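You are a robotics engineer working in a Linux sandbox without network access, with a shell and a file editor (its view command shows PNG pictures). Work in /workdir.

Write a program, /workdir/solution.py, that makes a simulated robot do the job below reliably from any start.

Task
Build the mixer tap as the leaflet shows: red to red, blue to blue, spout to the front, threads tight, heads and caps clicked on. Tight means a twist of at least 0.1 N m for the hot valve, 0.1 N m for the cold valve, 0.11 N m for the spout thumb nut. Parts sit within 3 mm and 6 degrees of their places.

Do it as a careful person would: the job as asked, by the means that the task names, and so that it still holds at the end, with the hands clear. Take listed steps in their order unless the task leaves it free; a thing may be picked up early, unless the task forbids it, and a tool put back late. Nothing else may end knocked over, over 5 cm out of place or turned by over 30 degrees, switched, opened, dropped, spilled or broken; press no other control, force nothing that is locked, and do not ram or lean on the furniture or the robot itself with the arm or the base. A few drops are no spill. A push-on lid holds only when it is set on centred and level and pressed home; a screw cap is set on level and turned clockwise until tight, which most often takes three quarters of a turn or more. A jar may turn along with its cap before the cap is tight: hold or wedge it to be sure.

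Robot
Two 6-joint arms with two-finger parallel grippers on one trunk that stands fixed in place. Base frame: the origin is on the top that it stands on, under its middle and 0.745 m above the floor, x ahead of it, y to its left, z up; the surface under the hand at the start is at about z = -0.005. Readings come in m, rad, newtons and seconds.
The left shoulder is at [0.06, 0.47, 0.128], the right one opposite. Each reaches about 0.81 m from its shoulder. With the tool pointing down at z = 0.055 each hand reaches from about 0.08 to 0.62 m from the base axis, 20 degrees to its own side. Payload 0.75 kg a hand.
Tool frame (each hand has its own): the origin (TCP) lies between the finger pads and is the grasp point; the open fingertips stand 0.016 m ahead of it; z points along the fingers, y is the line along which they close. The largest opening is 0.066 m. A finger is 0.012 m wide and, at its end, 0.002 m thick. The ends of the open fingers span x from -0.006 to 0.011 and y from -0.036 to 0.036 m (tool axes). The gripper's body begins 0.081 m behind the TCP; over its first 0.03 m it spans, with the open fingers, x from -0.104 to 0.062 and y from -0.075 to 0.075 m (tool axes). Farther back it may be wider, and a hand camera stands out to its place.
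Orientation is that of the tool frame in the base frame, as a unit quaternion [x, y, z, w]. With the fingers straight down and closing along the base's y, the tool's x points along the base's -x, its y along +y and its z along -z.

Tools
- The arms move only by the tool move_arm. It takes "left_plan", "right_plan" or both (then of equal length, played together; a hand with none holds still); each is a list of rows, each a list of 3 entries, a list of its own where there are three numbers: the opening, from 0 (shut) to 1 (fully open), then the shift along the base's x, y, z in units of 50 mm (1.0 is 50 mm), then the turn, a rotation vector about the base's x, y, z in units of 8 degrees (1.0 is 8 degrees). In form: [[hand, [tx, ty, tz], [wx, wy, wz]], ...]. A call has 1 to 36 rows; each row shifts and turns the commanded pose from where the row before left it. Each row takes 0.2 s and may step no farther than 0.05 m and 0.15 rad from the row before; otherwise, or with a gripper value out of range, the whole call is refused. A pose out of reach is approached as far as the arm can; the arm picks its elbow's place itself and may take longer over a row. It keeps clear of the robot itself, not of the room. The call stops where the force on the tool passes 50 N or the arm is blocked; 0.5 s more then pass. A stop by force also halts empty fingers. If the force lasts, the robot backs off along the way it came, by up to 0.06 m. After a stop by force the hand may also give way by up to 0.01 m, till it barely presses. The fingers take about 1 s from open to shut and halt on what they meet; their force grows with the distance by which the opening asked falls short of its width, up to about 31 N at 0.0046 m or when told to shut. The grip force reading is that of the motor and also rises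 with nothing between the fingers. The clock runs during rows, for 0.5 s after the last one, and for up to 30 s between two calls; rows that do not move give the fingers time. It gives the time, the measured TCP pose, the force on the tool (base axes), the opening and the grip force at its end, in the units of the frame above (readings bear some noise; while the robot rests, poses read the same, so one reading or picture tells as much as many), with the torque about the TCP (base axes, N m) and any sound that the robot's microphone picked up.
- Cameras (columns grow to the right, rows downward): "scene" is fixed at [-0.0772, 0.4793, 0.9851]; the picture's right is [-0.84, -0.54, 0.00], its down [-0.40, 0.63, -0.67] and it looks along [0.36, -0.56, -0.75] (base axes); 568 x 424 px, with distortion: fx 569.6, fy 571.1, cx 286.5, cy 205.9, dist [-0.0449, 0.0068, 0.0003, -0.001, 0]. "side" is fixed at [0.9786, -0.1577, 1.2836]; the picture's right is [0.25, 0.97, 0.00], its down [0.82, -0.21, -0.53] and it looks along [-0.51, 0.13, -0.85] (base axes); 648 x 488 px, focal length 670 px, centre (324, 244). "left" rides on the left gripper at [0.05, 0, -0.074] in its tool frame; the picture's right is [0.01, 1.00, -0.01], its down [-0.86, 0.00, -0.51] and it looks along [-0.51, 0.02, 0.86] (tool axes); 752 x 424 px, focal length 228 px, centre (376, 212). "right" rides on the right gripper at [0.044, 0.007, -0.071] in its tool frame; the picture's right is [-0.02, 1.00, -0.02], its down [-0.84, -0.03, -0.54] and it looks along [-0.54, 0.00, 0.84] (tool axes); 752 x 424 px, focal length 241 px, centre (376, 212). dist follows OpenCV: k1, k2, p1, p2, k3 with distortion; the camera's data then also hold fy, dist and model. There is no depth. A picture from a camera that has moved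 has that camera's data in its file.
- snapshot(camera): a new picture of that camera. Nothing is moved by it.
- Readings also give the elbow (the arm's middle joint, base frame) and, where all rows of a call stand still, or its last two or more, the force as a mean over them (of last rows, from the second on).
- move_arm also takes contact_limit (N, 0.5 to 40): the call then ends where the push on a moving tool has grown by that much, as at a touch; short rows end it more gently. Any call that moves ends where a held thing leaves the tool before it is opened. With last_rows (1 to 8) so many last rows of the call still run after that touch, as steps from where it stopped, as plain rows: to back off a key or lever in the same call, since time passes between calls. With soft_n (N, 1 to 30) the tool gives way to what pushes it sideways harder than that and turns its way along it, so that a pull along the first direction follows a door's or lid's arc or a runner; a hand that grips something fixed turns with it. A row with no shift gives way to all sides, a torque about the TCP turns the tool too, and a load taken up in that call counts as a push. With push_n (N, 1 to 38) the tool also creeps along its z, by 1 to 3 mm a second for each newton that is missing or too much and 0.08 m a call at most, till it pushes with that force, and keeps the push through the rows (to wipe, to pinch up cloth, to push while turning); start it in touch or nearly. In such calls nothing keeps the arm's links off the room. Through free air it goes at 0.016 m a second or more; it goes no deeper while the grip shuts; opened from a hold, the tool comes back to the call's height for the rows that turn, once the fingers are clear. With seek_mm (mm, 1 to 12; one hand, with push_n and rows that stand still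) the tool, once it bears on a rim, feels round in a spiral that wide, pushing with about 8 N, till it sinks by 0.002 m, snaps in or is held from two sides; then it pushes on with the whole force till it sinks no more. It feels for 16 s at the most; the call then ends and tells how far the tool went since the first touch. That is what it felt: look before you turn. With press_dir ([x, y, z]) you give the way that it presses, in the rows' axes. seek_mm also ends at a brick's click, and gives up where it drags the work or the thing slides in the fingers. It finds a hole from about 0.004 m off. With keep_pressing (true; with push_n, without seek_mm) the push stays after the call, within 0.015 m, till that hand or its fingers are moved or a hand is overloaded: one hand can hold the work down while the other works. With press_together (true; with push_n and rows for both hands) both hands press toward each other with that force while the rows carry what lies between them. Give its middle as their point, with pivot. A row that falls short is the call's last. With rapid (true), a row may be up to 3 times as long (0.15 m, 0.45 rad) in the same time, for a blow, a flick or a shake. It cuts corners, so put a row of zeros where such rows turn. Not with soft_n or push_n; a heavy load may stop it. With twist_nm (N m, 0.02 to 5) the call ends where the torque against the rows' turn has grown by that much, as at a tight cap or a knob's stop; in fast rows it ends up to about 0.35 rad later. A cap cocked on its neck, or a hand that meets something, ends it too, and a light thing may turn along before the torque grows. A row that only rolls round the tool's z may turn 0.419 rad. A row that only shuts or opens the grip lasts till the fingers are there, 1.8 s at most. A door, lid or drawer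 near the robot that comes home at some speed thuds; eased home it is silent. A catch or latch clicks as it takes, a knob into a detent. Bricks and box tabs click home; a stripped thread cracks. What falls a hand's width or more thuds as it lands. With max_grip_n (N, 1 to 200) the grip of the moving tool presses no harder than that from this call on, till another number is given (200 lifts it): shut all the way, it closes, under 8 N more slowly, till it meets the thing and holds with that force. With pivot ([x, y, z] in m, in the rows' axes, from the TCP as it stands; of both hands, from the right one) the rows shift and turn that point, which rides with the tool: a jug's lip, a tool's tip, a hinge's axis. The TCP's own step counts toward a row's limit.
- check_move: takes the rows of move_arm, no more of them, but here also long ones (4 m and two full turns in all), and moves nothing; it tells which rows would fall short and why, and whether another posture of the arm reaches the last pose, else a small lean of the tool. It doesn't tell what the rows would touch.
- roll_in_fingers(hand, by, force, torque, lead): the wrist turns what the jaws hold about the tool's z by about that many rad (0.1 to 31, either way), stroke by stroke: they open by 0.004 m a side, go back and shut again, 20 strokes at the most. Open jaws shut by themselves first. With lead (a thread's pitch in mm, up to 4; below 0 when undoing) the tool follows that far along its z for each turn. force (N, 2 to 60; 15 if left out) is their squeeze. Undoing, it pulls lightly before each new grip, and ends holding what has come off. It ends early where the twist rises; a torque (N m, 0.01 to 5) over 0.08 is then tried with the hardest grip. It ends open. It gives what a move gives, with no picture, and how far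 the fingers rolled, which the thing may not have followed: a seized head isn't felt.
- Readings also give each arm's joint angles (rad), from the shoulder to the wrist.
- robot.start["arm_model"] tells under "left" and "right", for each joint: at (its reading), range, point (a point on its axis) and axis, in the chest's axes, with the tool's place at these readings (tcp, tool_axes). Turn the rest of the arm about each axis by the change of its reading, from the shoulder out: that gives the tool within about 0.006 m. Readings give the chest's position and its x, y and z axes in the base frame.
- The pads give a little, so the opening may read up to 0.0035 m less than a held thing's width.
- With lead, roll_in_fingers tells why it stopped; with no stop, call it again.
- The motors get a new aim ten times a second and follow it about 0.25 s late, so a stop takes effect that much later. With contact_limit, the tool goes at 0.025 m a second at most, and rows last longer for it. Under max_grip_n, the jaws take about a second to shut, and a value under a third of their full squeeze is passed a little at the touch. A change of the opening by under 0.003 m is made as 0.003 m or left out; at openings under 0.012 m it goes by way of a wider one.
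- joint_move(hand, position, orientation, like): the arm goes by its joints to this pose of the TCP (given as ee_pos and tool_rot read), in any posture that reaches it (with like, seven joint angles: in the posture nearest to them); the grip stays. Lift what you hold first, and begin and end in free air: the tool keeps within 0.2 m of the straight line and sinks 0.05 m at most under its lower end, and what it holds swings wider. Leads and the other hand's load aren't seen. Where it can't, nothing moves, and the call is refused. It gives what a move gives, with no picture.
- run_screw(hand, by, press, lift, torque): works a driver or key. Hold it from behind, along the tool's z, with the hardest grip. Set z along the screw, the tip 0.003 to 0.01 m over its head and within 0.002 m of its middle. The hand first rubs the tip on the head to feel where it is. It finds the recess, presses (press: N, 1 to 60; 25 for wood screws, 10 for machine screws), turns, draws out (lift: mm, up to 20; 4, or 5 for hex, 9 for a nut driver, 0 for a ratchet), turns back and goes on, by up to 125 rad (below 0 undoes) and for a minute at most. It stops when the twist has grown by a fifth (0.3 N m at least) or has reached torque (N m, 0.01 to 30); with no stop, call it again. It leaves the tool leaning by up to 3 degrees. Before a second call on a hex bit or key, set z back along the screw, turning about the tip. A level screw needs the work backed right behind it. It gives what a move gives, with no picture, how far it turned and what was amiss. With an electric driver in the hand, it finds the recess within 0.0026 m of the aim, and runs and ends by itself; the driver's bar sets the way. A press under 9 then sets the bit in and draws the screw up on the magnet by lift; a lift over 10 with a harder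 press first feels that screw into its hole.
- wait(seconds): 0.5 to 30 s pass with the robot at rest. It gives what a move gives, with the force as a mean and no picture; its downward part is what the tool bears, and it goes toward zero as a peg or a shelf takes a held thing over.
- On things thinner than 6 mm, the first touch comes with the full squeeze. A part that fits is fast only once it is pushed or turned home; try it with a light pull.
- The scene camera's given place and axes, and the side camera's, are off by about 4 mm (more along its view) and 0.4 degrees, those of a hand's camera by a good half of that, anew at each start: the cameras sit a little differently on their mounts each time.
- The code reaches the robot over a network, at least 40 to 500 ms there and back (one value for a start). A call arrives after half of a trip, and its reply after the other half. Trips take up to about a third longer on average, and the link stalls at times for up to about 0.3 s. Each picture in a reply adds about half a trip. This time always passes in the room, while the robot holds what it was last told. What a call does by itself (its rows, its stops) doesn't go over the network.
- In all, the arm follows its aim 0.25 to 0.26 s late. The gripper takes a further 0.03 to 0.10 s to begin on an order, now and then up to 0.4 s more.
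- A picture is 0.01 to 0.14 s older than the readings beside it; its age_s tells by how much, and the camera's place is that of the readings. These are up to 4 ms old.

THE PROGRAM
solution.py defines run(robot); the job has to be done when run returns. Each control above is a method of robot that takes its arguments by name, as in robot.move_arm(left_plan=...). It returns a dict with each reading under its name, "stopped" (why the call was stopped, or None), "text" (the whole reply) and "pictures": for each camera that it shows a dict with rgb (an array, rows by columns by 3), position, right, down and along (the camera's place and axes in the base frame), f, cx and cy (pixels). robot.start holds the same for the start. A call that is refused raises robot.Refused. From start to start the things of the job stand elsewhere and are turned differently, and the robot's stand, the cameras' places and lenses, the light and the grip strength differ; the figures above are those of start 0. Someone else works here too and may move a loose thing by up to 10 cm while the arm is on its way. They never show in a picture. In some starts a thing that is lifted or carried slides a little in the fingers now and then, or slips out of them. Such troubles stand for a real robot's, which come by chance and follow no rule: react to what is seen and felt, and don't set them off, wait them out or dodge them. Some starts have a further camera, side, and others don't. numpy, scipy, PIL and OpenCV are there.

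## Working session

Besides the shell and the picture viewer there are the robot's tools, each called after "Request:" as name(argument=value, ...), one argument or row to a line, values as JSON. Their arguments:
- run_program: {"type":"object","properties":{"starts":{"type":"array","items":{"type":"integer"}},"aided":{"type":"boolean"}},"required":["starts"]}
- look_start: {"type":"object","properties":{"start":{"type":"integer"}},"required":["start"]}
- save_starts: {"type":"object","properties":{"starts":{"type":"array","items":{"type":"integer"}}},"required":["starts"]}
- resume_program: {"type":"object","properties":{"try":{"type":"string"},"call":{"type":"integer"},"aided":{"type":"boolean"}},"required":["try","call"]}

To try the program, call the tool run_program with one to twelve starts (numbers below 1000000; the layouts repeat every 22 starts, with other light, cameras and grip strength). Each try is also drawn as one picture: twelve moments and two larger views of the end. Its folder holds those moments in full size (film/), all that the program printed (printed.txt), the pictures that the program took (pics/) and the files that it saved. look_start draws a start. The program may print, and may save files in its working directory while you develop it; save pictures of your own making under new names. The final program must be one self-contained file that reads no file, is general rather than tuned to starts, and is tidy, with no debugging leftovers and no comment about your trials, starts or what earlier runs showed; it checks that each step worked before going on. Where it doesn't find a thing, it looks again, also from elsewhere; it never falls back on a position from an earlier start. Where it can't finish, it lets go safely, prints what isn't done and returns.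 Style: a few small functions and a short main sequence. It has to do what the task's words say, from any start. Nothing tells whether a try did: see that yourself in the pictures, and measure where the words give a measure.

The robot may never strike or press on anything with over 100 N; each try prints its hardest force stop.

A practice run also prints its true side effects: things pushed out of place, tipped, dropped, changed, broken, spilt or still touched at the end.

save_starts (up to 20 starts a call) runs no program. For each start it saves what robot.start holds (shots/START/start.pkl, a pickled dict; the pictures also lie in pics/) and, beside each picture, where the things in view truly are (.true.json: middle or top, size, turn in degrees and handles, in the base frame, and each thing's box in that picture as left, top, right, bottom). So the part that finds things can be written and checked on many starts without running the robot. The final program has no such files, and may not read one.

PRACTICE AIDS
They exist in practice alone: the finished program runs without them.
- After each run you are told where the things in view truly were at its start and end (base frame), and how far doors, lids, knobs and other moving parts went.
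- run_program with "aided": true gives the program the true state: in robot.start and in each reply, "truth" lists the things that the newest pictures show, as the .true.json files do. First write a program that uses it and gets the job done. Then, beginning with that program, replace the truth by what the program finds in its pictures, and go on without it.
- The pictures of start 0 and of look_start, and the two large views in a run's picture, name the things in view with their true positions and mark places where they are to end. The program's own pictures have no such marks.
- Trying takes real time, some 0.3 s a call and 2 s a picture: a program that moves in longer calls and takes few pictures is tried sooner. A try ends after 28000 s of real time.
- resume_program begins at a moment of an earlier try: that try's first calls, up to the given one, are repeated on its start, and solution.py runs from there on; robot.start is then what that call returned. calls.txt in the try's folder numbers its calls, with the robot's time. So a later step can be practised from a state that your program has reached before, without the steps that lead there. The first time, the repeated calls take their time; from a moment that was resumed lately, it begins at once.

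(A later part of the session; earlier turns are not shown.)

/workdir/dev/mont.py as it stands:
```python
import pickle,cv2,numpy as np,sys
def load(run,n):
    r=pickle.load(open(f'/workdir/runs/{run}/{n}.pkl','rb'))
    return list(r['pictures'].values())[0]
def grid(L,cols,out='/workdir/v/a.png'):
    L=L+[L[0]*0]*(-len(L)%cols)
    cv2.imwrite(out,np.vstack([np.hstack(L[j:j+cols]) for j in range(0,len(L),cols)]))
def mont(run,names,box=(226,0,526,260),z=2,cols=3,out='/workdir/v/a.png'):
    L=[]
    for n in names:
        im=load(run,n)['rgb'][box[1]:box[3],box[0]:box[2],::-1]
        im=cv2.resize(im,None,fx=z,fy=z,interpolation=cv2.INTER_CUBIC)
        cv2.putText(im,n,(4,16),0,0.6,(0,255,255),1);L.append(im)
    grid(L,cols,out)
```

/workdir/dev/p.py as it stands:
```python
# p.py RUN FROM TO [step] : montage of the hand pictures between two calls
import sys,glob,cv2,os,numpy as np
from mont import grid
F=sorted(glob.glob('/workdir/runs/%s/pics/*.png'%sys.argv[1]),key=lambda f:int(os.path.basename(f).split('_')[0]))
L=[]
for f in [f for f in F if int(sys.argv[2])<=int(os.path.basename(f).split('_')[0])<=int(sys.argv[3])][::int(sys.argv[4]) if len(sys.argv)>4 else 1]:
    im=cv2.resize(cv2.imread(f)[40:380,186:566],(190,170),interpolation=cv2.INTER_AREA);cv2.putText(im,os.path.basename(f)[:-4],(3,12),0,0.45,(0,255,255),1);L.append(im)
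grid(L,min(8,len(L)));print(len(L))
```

Request:
run_program(
  starts=[4400,4403,4408,4410,4416,4401],
)

```text
start 4400: the program ran to its end; ended at 2281 s after 1440 calls; force stops 0; side effects: none; picture: runs/063_start4400/film.png
truly, at the start (base frame, m): valve seal middle [0.202, 0.02, 0.017], turned 78.0 degrees; valve shroud middle [0.384, -0.225, 0.018], turned 87.0 degrees; valve seal middle [0.224, -0.183, 0.017], turned 91.0 degrees; valve shroud middle [0.298, -0.272, 0.018], turned 48.0 degrees; spout bearing middle [0.292, -0.343, 0.018], turned -91.0 degrees; swivel spout middle [0.417, -0.065, 0.038], turned 6.0 degrees; hot valve middle [0.451, 0.151, 0.017], turned -12.0 degrees; hot tap head middle [0.372, 0.099, 0.024], turned -82.0 degrees; hot index cap middle [0.216, -0.134, 0.015], turned 103.0 degrees; cold valve middle [0.45, -0.406, 0.008], turned -81.0 degrees; cold tap head middle [0.262, 0.097, 0.024], turned 21.0 degrees; cold index cap middle [0.208, -0.036, 0.015], turned 125.0 degrees; spout thumb nut middle [0.436, -0.337, 0.016], turned 59.0 degrees; mixer body middle [0.315, -0.071, 0.084], turned -84.0 degrees; mixer tap board middle [0.315, -0.071, 0.018], turned -84.0 degrees; mixer tap leaflet middle [0.587, -0.045, 0.128], turned -85.0 degrees
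truly, at the end (base frame, m): valve seal middle [0.305, 0.02, 0.105], turned -30.0 degrees; valve shroud middle [0.305, 0.02, 0.12], turned -108.0 degrees; valve seal middle [0.323, -0.163, 0.105], turned 64.0 degrees; valve shroud middle [0.323, -0.164, 0.12], turned 63.0 degrees; spout bearing middle [0.315, -0.072, 0.101], turned -75.0 degrees; swivel spout middle [0.243, -0.08, 0.135], turned -83.0 degrees; hot valve middle [0.305, 0.02, 0.123], turned -2.0 degrees; hot tap head middle [0.305, 0.02, 0.148], turned -142.0 degrees; hot index cap middle [0.305, 0.02, 0.167], turned 176.0 degrees; cold valve middle [0.323, -0.163, 0.123], turned -25.0 degrees; cold tap head middle [0.323, -0.163, 0.148], turned -84.0 degrees; cold index cap middle [0.323, -0.163, 0.167], turned 109.0 degrees; spout thumb nut middle [0.314, -0.072, 0.154], turned 96.0 degrees
spout: it has turned in the fingers
The tap is built.

start 4403: the program ran to its end; ended at 2060 s after 1360 calls; force stops 0; side effects: none; picture: runs/063_start4403/film.png
truly, at the start (base frame, m): valve seal middle [0.244, 0.022, 0.019], turned -88.0 degrees; valve shroud middle [0.316, 0.125, 0.019], turned -26.0 degrees; valve seal middle [0.223, -0.168, 0.019], turned 69.0 degrees; valve shroud middle [0.296, -0.271, 0.019], turned 9.0 degrees; spout bearing middle [0.254, -0.328, 0.019], turned -81.0 degrees; swivel spout middle [0.424, -0.099, 0.038], turned -6.0 degrees; hot valve middle [0.21, 0.103, 0.018], turned 159.0 degrees; hot tap head middle [0.407, -0.255, 0.024], turned -116.0 degrees; hot index cap middle [0.237, -0.058, 0.016], turned -166.0 degrees; cold valve middle [0.458, -0.361, 0.01], turned -1.0 degrees; cold tap head middle [0.438, 0.055, 0.024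], turned -123.0 degrees; cold index cap middle [0.225, -0.124, 0.016], turned 28.0 degrees; spout thumb nut middle [0.259, -0.398, 0.006], turned -123.0 degrees; mixer body middle [0.329, -0.084, 0.081], turned -96.0 degrees; mixer tap board middle [0.329, -0.084, 0.019], turned -96.0 degrees; mixer tap leaflet middle [0.594, -0.141, 0.13], turned -97.0 degrees
truly, at the end (base frame, m): valve seal middle [0.337, -0.001, 0.101], turned 171.0 degrees; valve shroud middle [0.337, 0.0, 0.115], turned -56.0 degrees; valve seal middle [0.317, -0.171, 0.101], turned 24.0 degrees; valve shroud middle [0.316, -0.172, 0.115], turned 9.0 degrees; spout bearing middle [0.328, -0.086, 0.097], turned -70.0 degrees; swivel spout middle [0.26, -0.079, 0.128], turned -96.0 degrees; hot valve middle [0.337, 0.0, 0.117], turned 175.0 degrees; hot tap head middle [0.337, 0.0, 0.141], turned 147.0 degrees; hot index cap middle [0.337, 0.0, 0.159], turned 13.0 degrees; cold valve middle [0.317, -0.171, 0.117], turned 159.0 degrees; cold tap head middle [0.317, -0.171, 0.141], turned 11.0 degrees; cold index cap middle [0.317, -0.171, 0.159], turned -43.0 degrees; spout thumb nut middle [0.327, -0.086, 0.146], turned 129.0 degrees
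The tap is built.

start 4408: the program ran to its end; ended at 2412 s after 1535 calls; force stops 0; side effects: none; picture: runs/063_start4408/film.png
truly, at the start (base frame, m): valve seal middle [0.24, 0.063, 0.018], turned -98.0 degrees; valve shroud middle [0.331, 0.141, 0.019], turned -123.0 degrees; valve seal middle [0.254, -0.14, 0.018], turned 82.0 degrees; valve shroud middle [0.356, -0.22, 0.019], turned 55.0 degrees; spout bearing middle [0.314, -0.302, 0.018], turned -59.0 degrees; swivel spout middle [0.45, -0.031, 0.039], turned 4.0 degrees; hot valve middle [0.502, 0.236, 0.008], turned 53.0 degrees; hot tap head middle [0.452, -0.218, 0.024], turned 76.0 degrees; hot index cap middle [0.249, -0.085, 0.015], turned 15.0 degrees; cold valve middle [0.412, -0.35, 0.012], turned -134.0 degrees; cold tap head middle [0.415, 0.133, 0.024], turned -126.0 degrees; cold index cap middle [0.243, -0.014, 0.015], turned 156.0 degrees; spout thumb nut middle [0.228, -0.252, 0.017], turned -11.0 degrees; mixer body middle [0.348, -0.032, 0.084], turned -86.0 degrees; mixer tap board middle [0.348, -0.032, 0.019], turned -86.0 degrees; mixer tap leaflet middle [0.614, -0.021, 0.128], turned -86.0 degrees
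truly, at the end (base frame, m): valve seal middle [0.342, 0.056, 0.105], turned -97.0 degrees; valve shroud middle [0.341, 0.056, 0.119], turned 87.0 degrees; valve seal middle [0.354, -0.126, 0.105], turned 64.0 degrees; valve shroud middle [0.353, -0.126, 0.119], turned 55.0 degrees; spout bearing middle [0.348, -0.036, 0.101], turned 31.0 degrees; swivel spout middle [0.277, -0.043, 0.134], turned -84.0 degrees; hot valve middle [0.342, 0.056, 0.123], turned 88.0 degrees; hot tap head middle [0.342, 0.056, 0.147], turned -148.0 degrees; hot index cap middle [0.342, 0.056, 0.166], turned 18.0 degrees; cold valve middle [0.353, -0.127, 0.123], turned 84.0 degrees; cold tap head middle [0.353, -0.127, 0.147], turned -36.0 degrees; cold index cap middle [0.353, -0.127, 0.166], turned 125.0 degrees; spout thumb nut middle [0.348, -0.035, 0.153], turned 87.0 degrees
hot valve: it is not where it should be
The tap is built.

start 4410: the program ran to its end; ended at 2371 s after 1568 calls; force stops 0; side effects: none; picture: runs/063_start4410/film.png
truly, at the start (base frame, m): valve seal middle [0.186, 0.03, 0.015], turned 100.0 degrees; valve shroud middle [0.304, 0.156, 0.016], turned 100.0 degrees; valve seal middle [0.196, -0.174, 0.015], turned -94.0 degrees; valve shroud middle [0.316, -0.219, 0.016], turned 127.0 degrees; spout bearing middle [0.255, -0.338, 0.016], turned -95.0 degrees; swivel spout middle [0.396, -0.068, 0.036], turned 3.0 degrees; hot valve middle [0.212, 0.169, 0.018], turned 26.0 degrees; hot tap head middle [0.36, 0.122, 0.021], turned -29.0 degrees; hot index cap middle [0.188, -0.052, 0.013], turned 104.0 degrees; cold valve middle [0.097, -0.235, 0.006], turned -7.0 degrees; cold tap head middle [0.387, -0.261,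 0.021], turned -77.0 degrees; cold index cap middle [0.194, -0.112, 0.013], turned -157.0 degrees; spout thumb nut middle [0.334, -0.37, 0.014], turned 2.0 degrees; mixer body middle [0.293, -0.067, 0.082], turned -87.0 degrees; mixer tap board middle [0.293, -0.067, 0.016], turned -87.0 degrees
truly, at the end (base frame, m): valve seal middle [0.287, 0.027, 0.103], turned 99.0 degrees; valve shroud middle [0.288, 0.027, 0.118], turned 101.0 degrees; valve seal middle [0.296, -0.157, 0.103], turned -115.0 degrees; valve shroud middle [0.296, -0.157, 0.118], turned -127.0 degrees; spout bearing middle [0.292, -0.065, 0.099], turned -64.0 degrees; swivel spout middle [0.22, -0.07, 0.133], turned -86.0 degrees; hot valve middle [0.287, 0.027, 0.121], turned 107.0 degrees; hot tap head middle [0.287, 0.027, 0.146], turned -45.0 degrees; hot index cap middle [0.287, 0.027, 0.165], turned 135.0 degrees; cold valve middle [0.296, -0.157, 0.121], turned 64.0 degrees; cold tap head middle [0.296, -0.157, 0.146], turned -61.0 degrees; cold index cap middle [0.296, -0.157, 0.165], turned -172.0 degrees; spout thumb nut middle [0.291, -0.065, 0.152], turned 31.0 degrees
hot valve: it left the fingers
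The tap is built.

start 4416: the program ran to its end; ended at 1807 s after 1380 calls; force stops 0; side effects: none; picture: runs/063_start4416/film.png
truly, at the start (base frame, m): valve seal middle [0.17, 0.064, 0.013], turned 85.0 degrees; valve shroud middle [0.28, 0.139, 0.014], turned -80.0 degrees; valve seal middle [0.187, -0.136, 0.013], turned 110.0 degrees; valve shroud middle [0.348, 0.157, 0.014], turned -47.0 degrees; spout bearing middle [0.25, -0.294, 0.014], turned 82.0 degrees; swivel spout middle [0.379, -0.024, 0.034], turned 5.0 degrees; hot valve middle [0.104, 0.243, 0.007], turned 129.0 degrees; hot tap head middle [0.391, -0.197, 0.019], turned -177.0 degrees; hot index cap middle [0.191, -0.08, 0.011], turned 50.0 degrees; cold valve middle [0.187, -0.371, 0.004], turned -95.0 degrees; cold tap head middle [0.297, -0.203, 0.019], turned 92.0 degrees; cold index cap middle [0.178, -0.015, 0.011], turned 155.0 degrees; spout thumb nut middle [0.386, -0.344, 0.0], turned 63.0 degrees; mixer body middle [0.278, -0.027, 0.079], turned -85.0 degrees; mixer tap board middle [0.278, -0.027, 0.014], turned -85.0 degrees; mixer tap leaflet middle [0.542, -0.068, 0.124], turned -88.0 degrees
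truly, at the end (base frame, m): valve seal middle [0.268, 0.063, 0.1], turned -15.0 degrees; valve shroud middle [0.282, -0.117, 0.114], turned -33.0 degrees; valve seal middle [0.283, -0.117, 0.1], turned 96.0 degrees; valve shroud middle [0.268, 0.064, 0.114], turned -62.0 degrees; spout bearing middle [0.276, -0.028, 0.095], turned 99.0 degrees; swivel spout middle [0.205, -0.035, 0.129], turned -84.0 degrees; hot valve middle [0.268, 0.063, 0.117], turned 3.0 degrees; hot tap head middle [0.268, 0.063, 0.142], turned -42.0 degrees; hot index cap middle [0.268, 0.063, 0.16], turned 170.0 degrees; cold valve middle [0.283, -0.118, 0.117], turned -162.0 degrees; cold tap head middle [0.283, -0.118, 0.142], turned -163.0 degrees; cold index cap middle [0.283, -0.118, 0.16], turned 140.0 degrees; spout thumb nut middle [0.275, -0.027, 0.147], turned -23.0 degrees
The tap is built.

start 4401: the program ran to its end; ended at 2237 s after 1524 calls; force stops 0; side effects: none; picture: runs/063_start4401/film.png
truly, at the start (base frame, m): valve seal middle [0.095, 0.063, 0.013], turned 101.0 degrees; valve shroud middle [0.197, 0.138, 0.014], turned -42.0 degrees; valve seal middle [0.101, -0.141, 0.013], turned -89.0 degrees; valve shroud middle [0.181, -0.205, 0.014], turned -106.0 degrees; spout bearing middle [0.156, -0.302, 0.014], turned 94.0 degrees; swivel spout middle [0.301, -0.038, 0.034], turned 2.0 degrees; hot valve middle [0.125, 0.253, 0.016], turned 112.0 degrees; hot tap head middle [0.272, 0.123, 0.019], turned 130.0 degrees; hot index cap middle [0.095, -0.02, 0.011], turned -120.0 degrees; cold valve middle [0.308, -0.356, 0.007], turned -43.0 degrees; cold tap head middle [0.273, -0.237, 0.019], turned 99.0 degrees; cold index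 cap middle [0.099, -0.071, 0.011], turned -60.0 degrees; spout thumb nut middle [0.099, -0.321, 0.012], turned 27.0 degrees; mixer tap leaflet middle [0.457, -0.063, 0.123], turned -88.0 degrees
truly, at the end (base frame, m): valve seal middle [0.197, 0.055, 0.1], turned 113.0 degrees; valve shroud middle [0.197, 0.056, 0.115], turned -147.0 degrees; valve seal middle [0.201, -0.127, 0.1], turned -108.0 degrees; valve shroud middle [0.202, -0.127, 0.115], turned -2.0 degrees; spout bearing middle [0.2, -0.036, 0.096], turned 95.0 degrees; swivel spout middle [0.128, -0.038, 0.129], turned -89.0 degrees; hot valve middle [0.197, 0.055, 0.118], turned -73.0 degrees; hot tap head middle [0.197, 0.055, 0.142], turned 74.0 degrees; hot index cap middle [0.197, 0.055, 0.161], turned -131.0 degrees; cold valve middle [0.201, -0.127, 0.118], turned 147.0 degrees; cold tap head middle [0.201, -0.127, 0.142], turned 115.0 degrees; cold index cap middle [0.201, -0.127, 0.161], turned 77.0 degrees; spout thumb nut middle [0.199, -0.036, 0.148], turned 64.0 degrees
The tap is built.
```

```bash
cd /workdir && md5sum solution.py solution_062.py runs/063_start4410/solution.py runs/062_start2218/solution.py; grep -n -i -E "truth|open\(|pickle|imwrite|debug|start ?[0-9]|earlier run" solution.py | head; grep -n "print(" solution.py; cd dev && python p.py 063_start4410 330 600
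```

```text
548f02dcd17e6f0b6960f00af9e13448  solution.py
548f02dcd17e6f0b6960f00af9e13448  solution_062.py
548f02dcd17e6f0b6960f00af9e13448  runs/063_start4410/solution.py
548f02dcd17e6f0b6960f00af9e13448  runs/062_start2218/solution.py
1499:            print(f"{name}: {trouble}")
1550:    print("Not done: " + ", ".join(part.name for part in bench.parts if part in left) if left else "The tap is built.")
28
```

View /workdir/v/a.png

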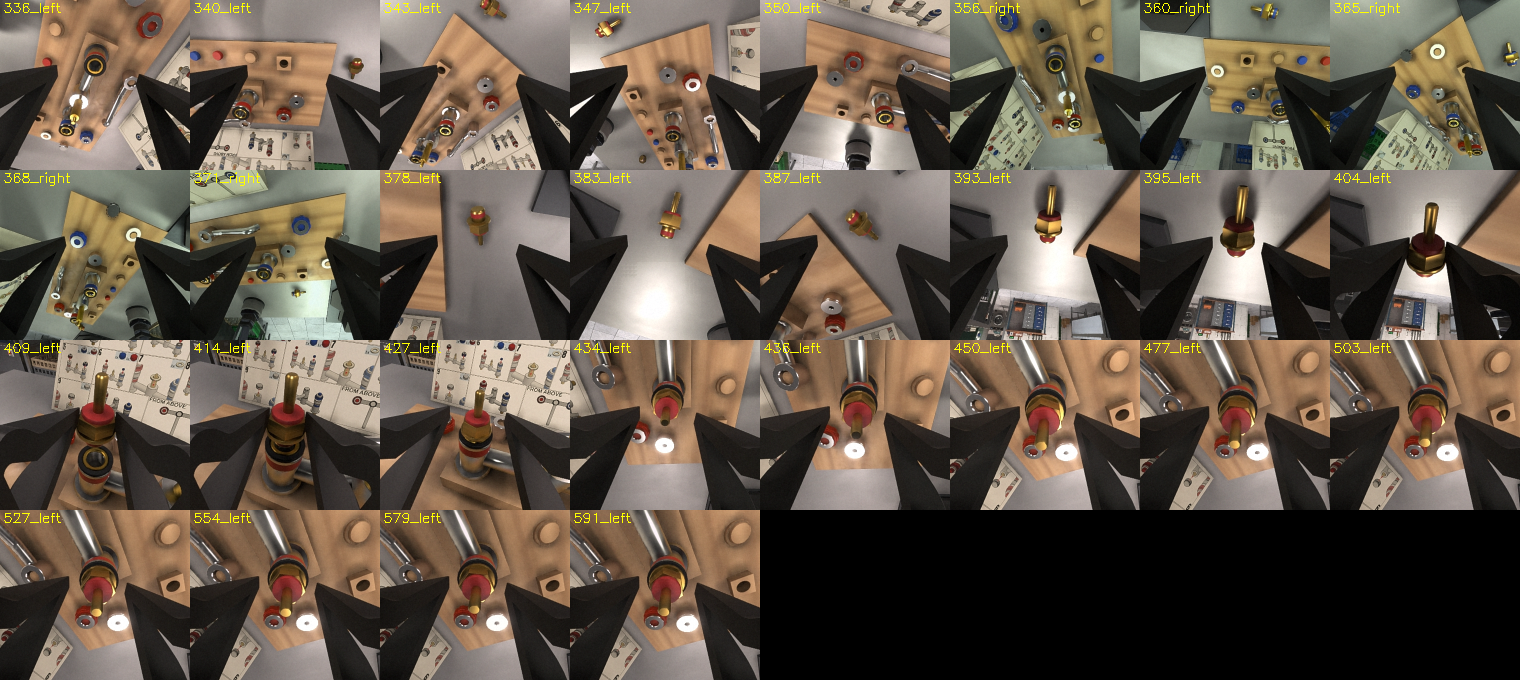

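View /workdir/runs/063_start4410/film.png

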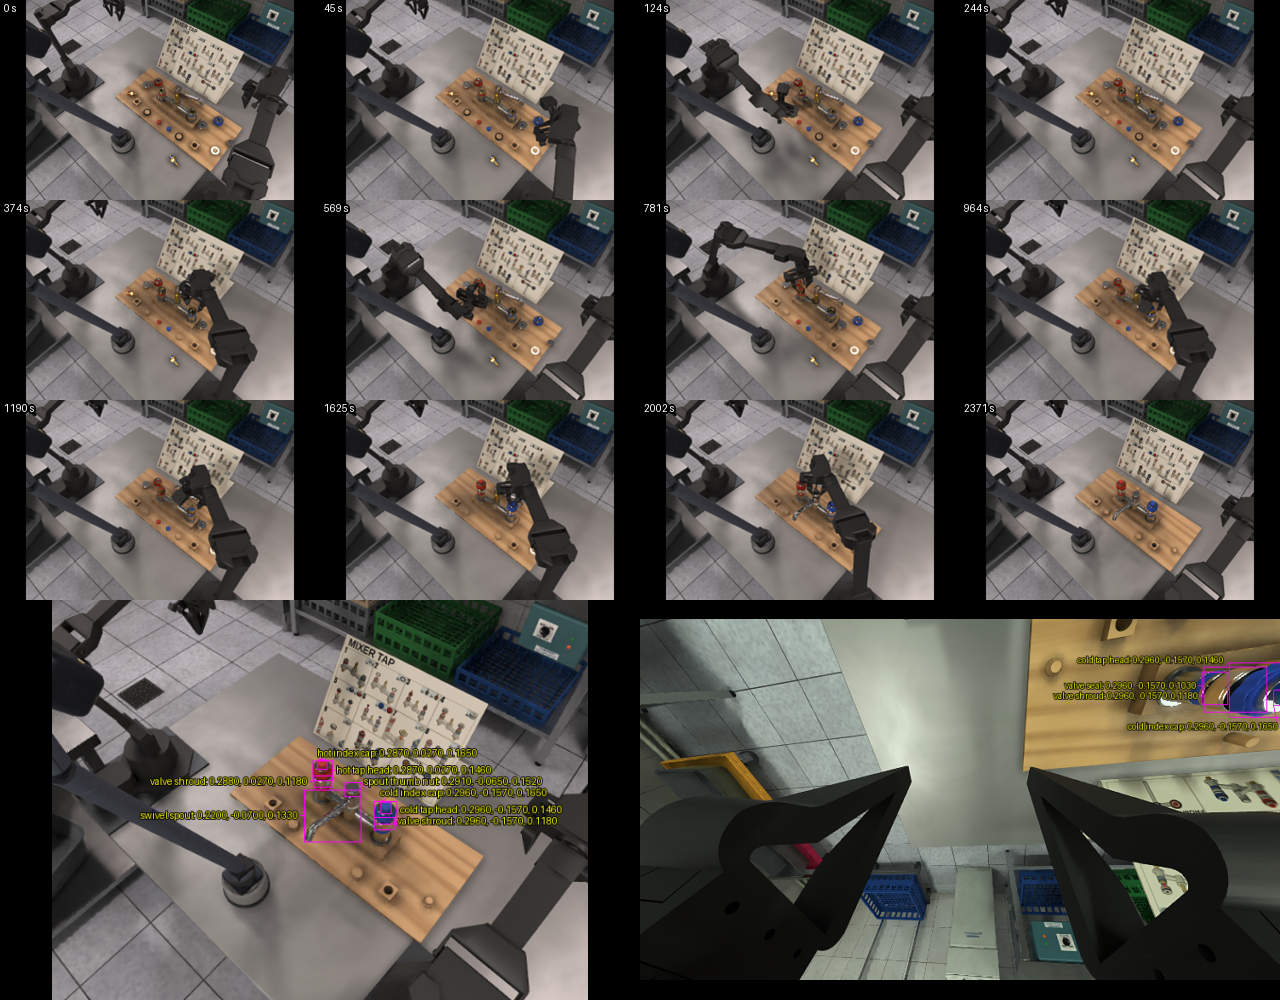

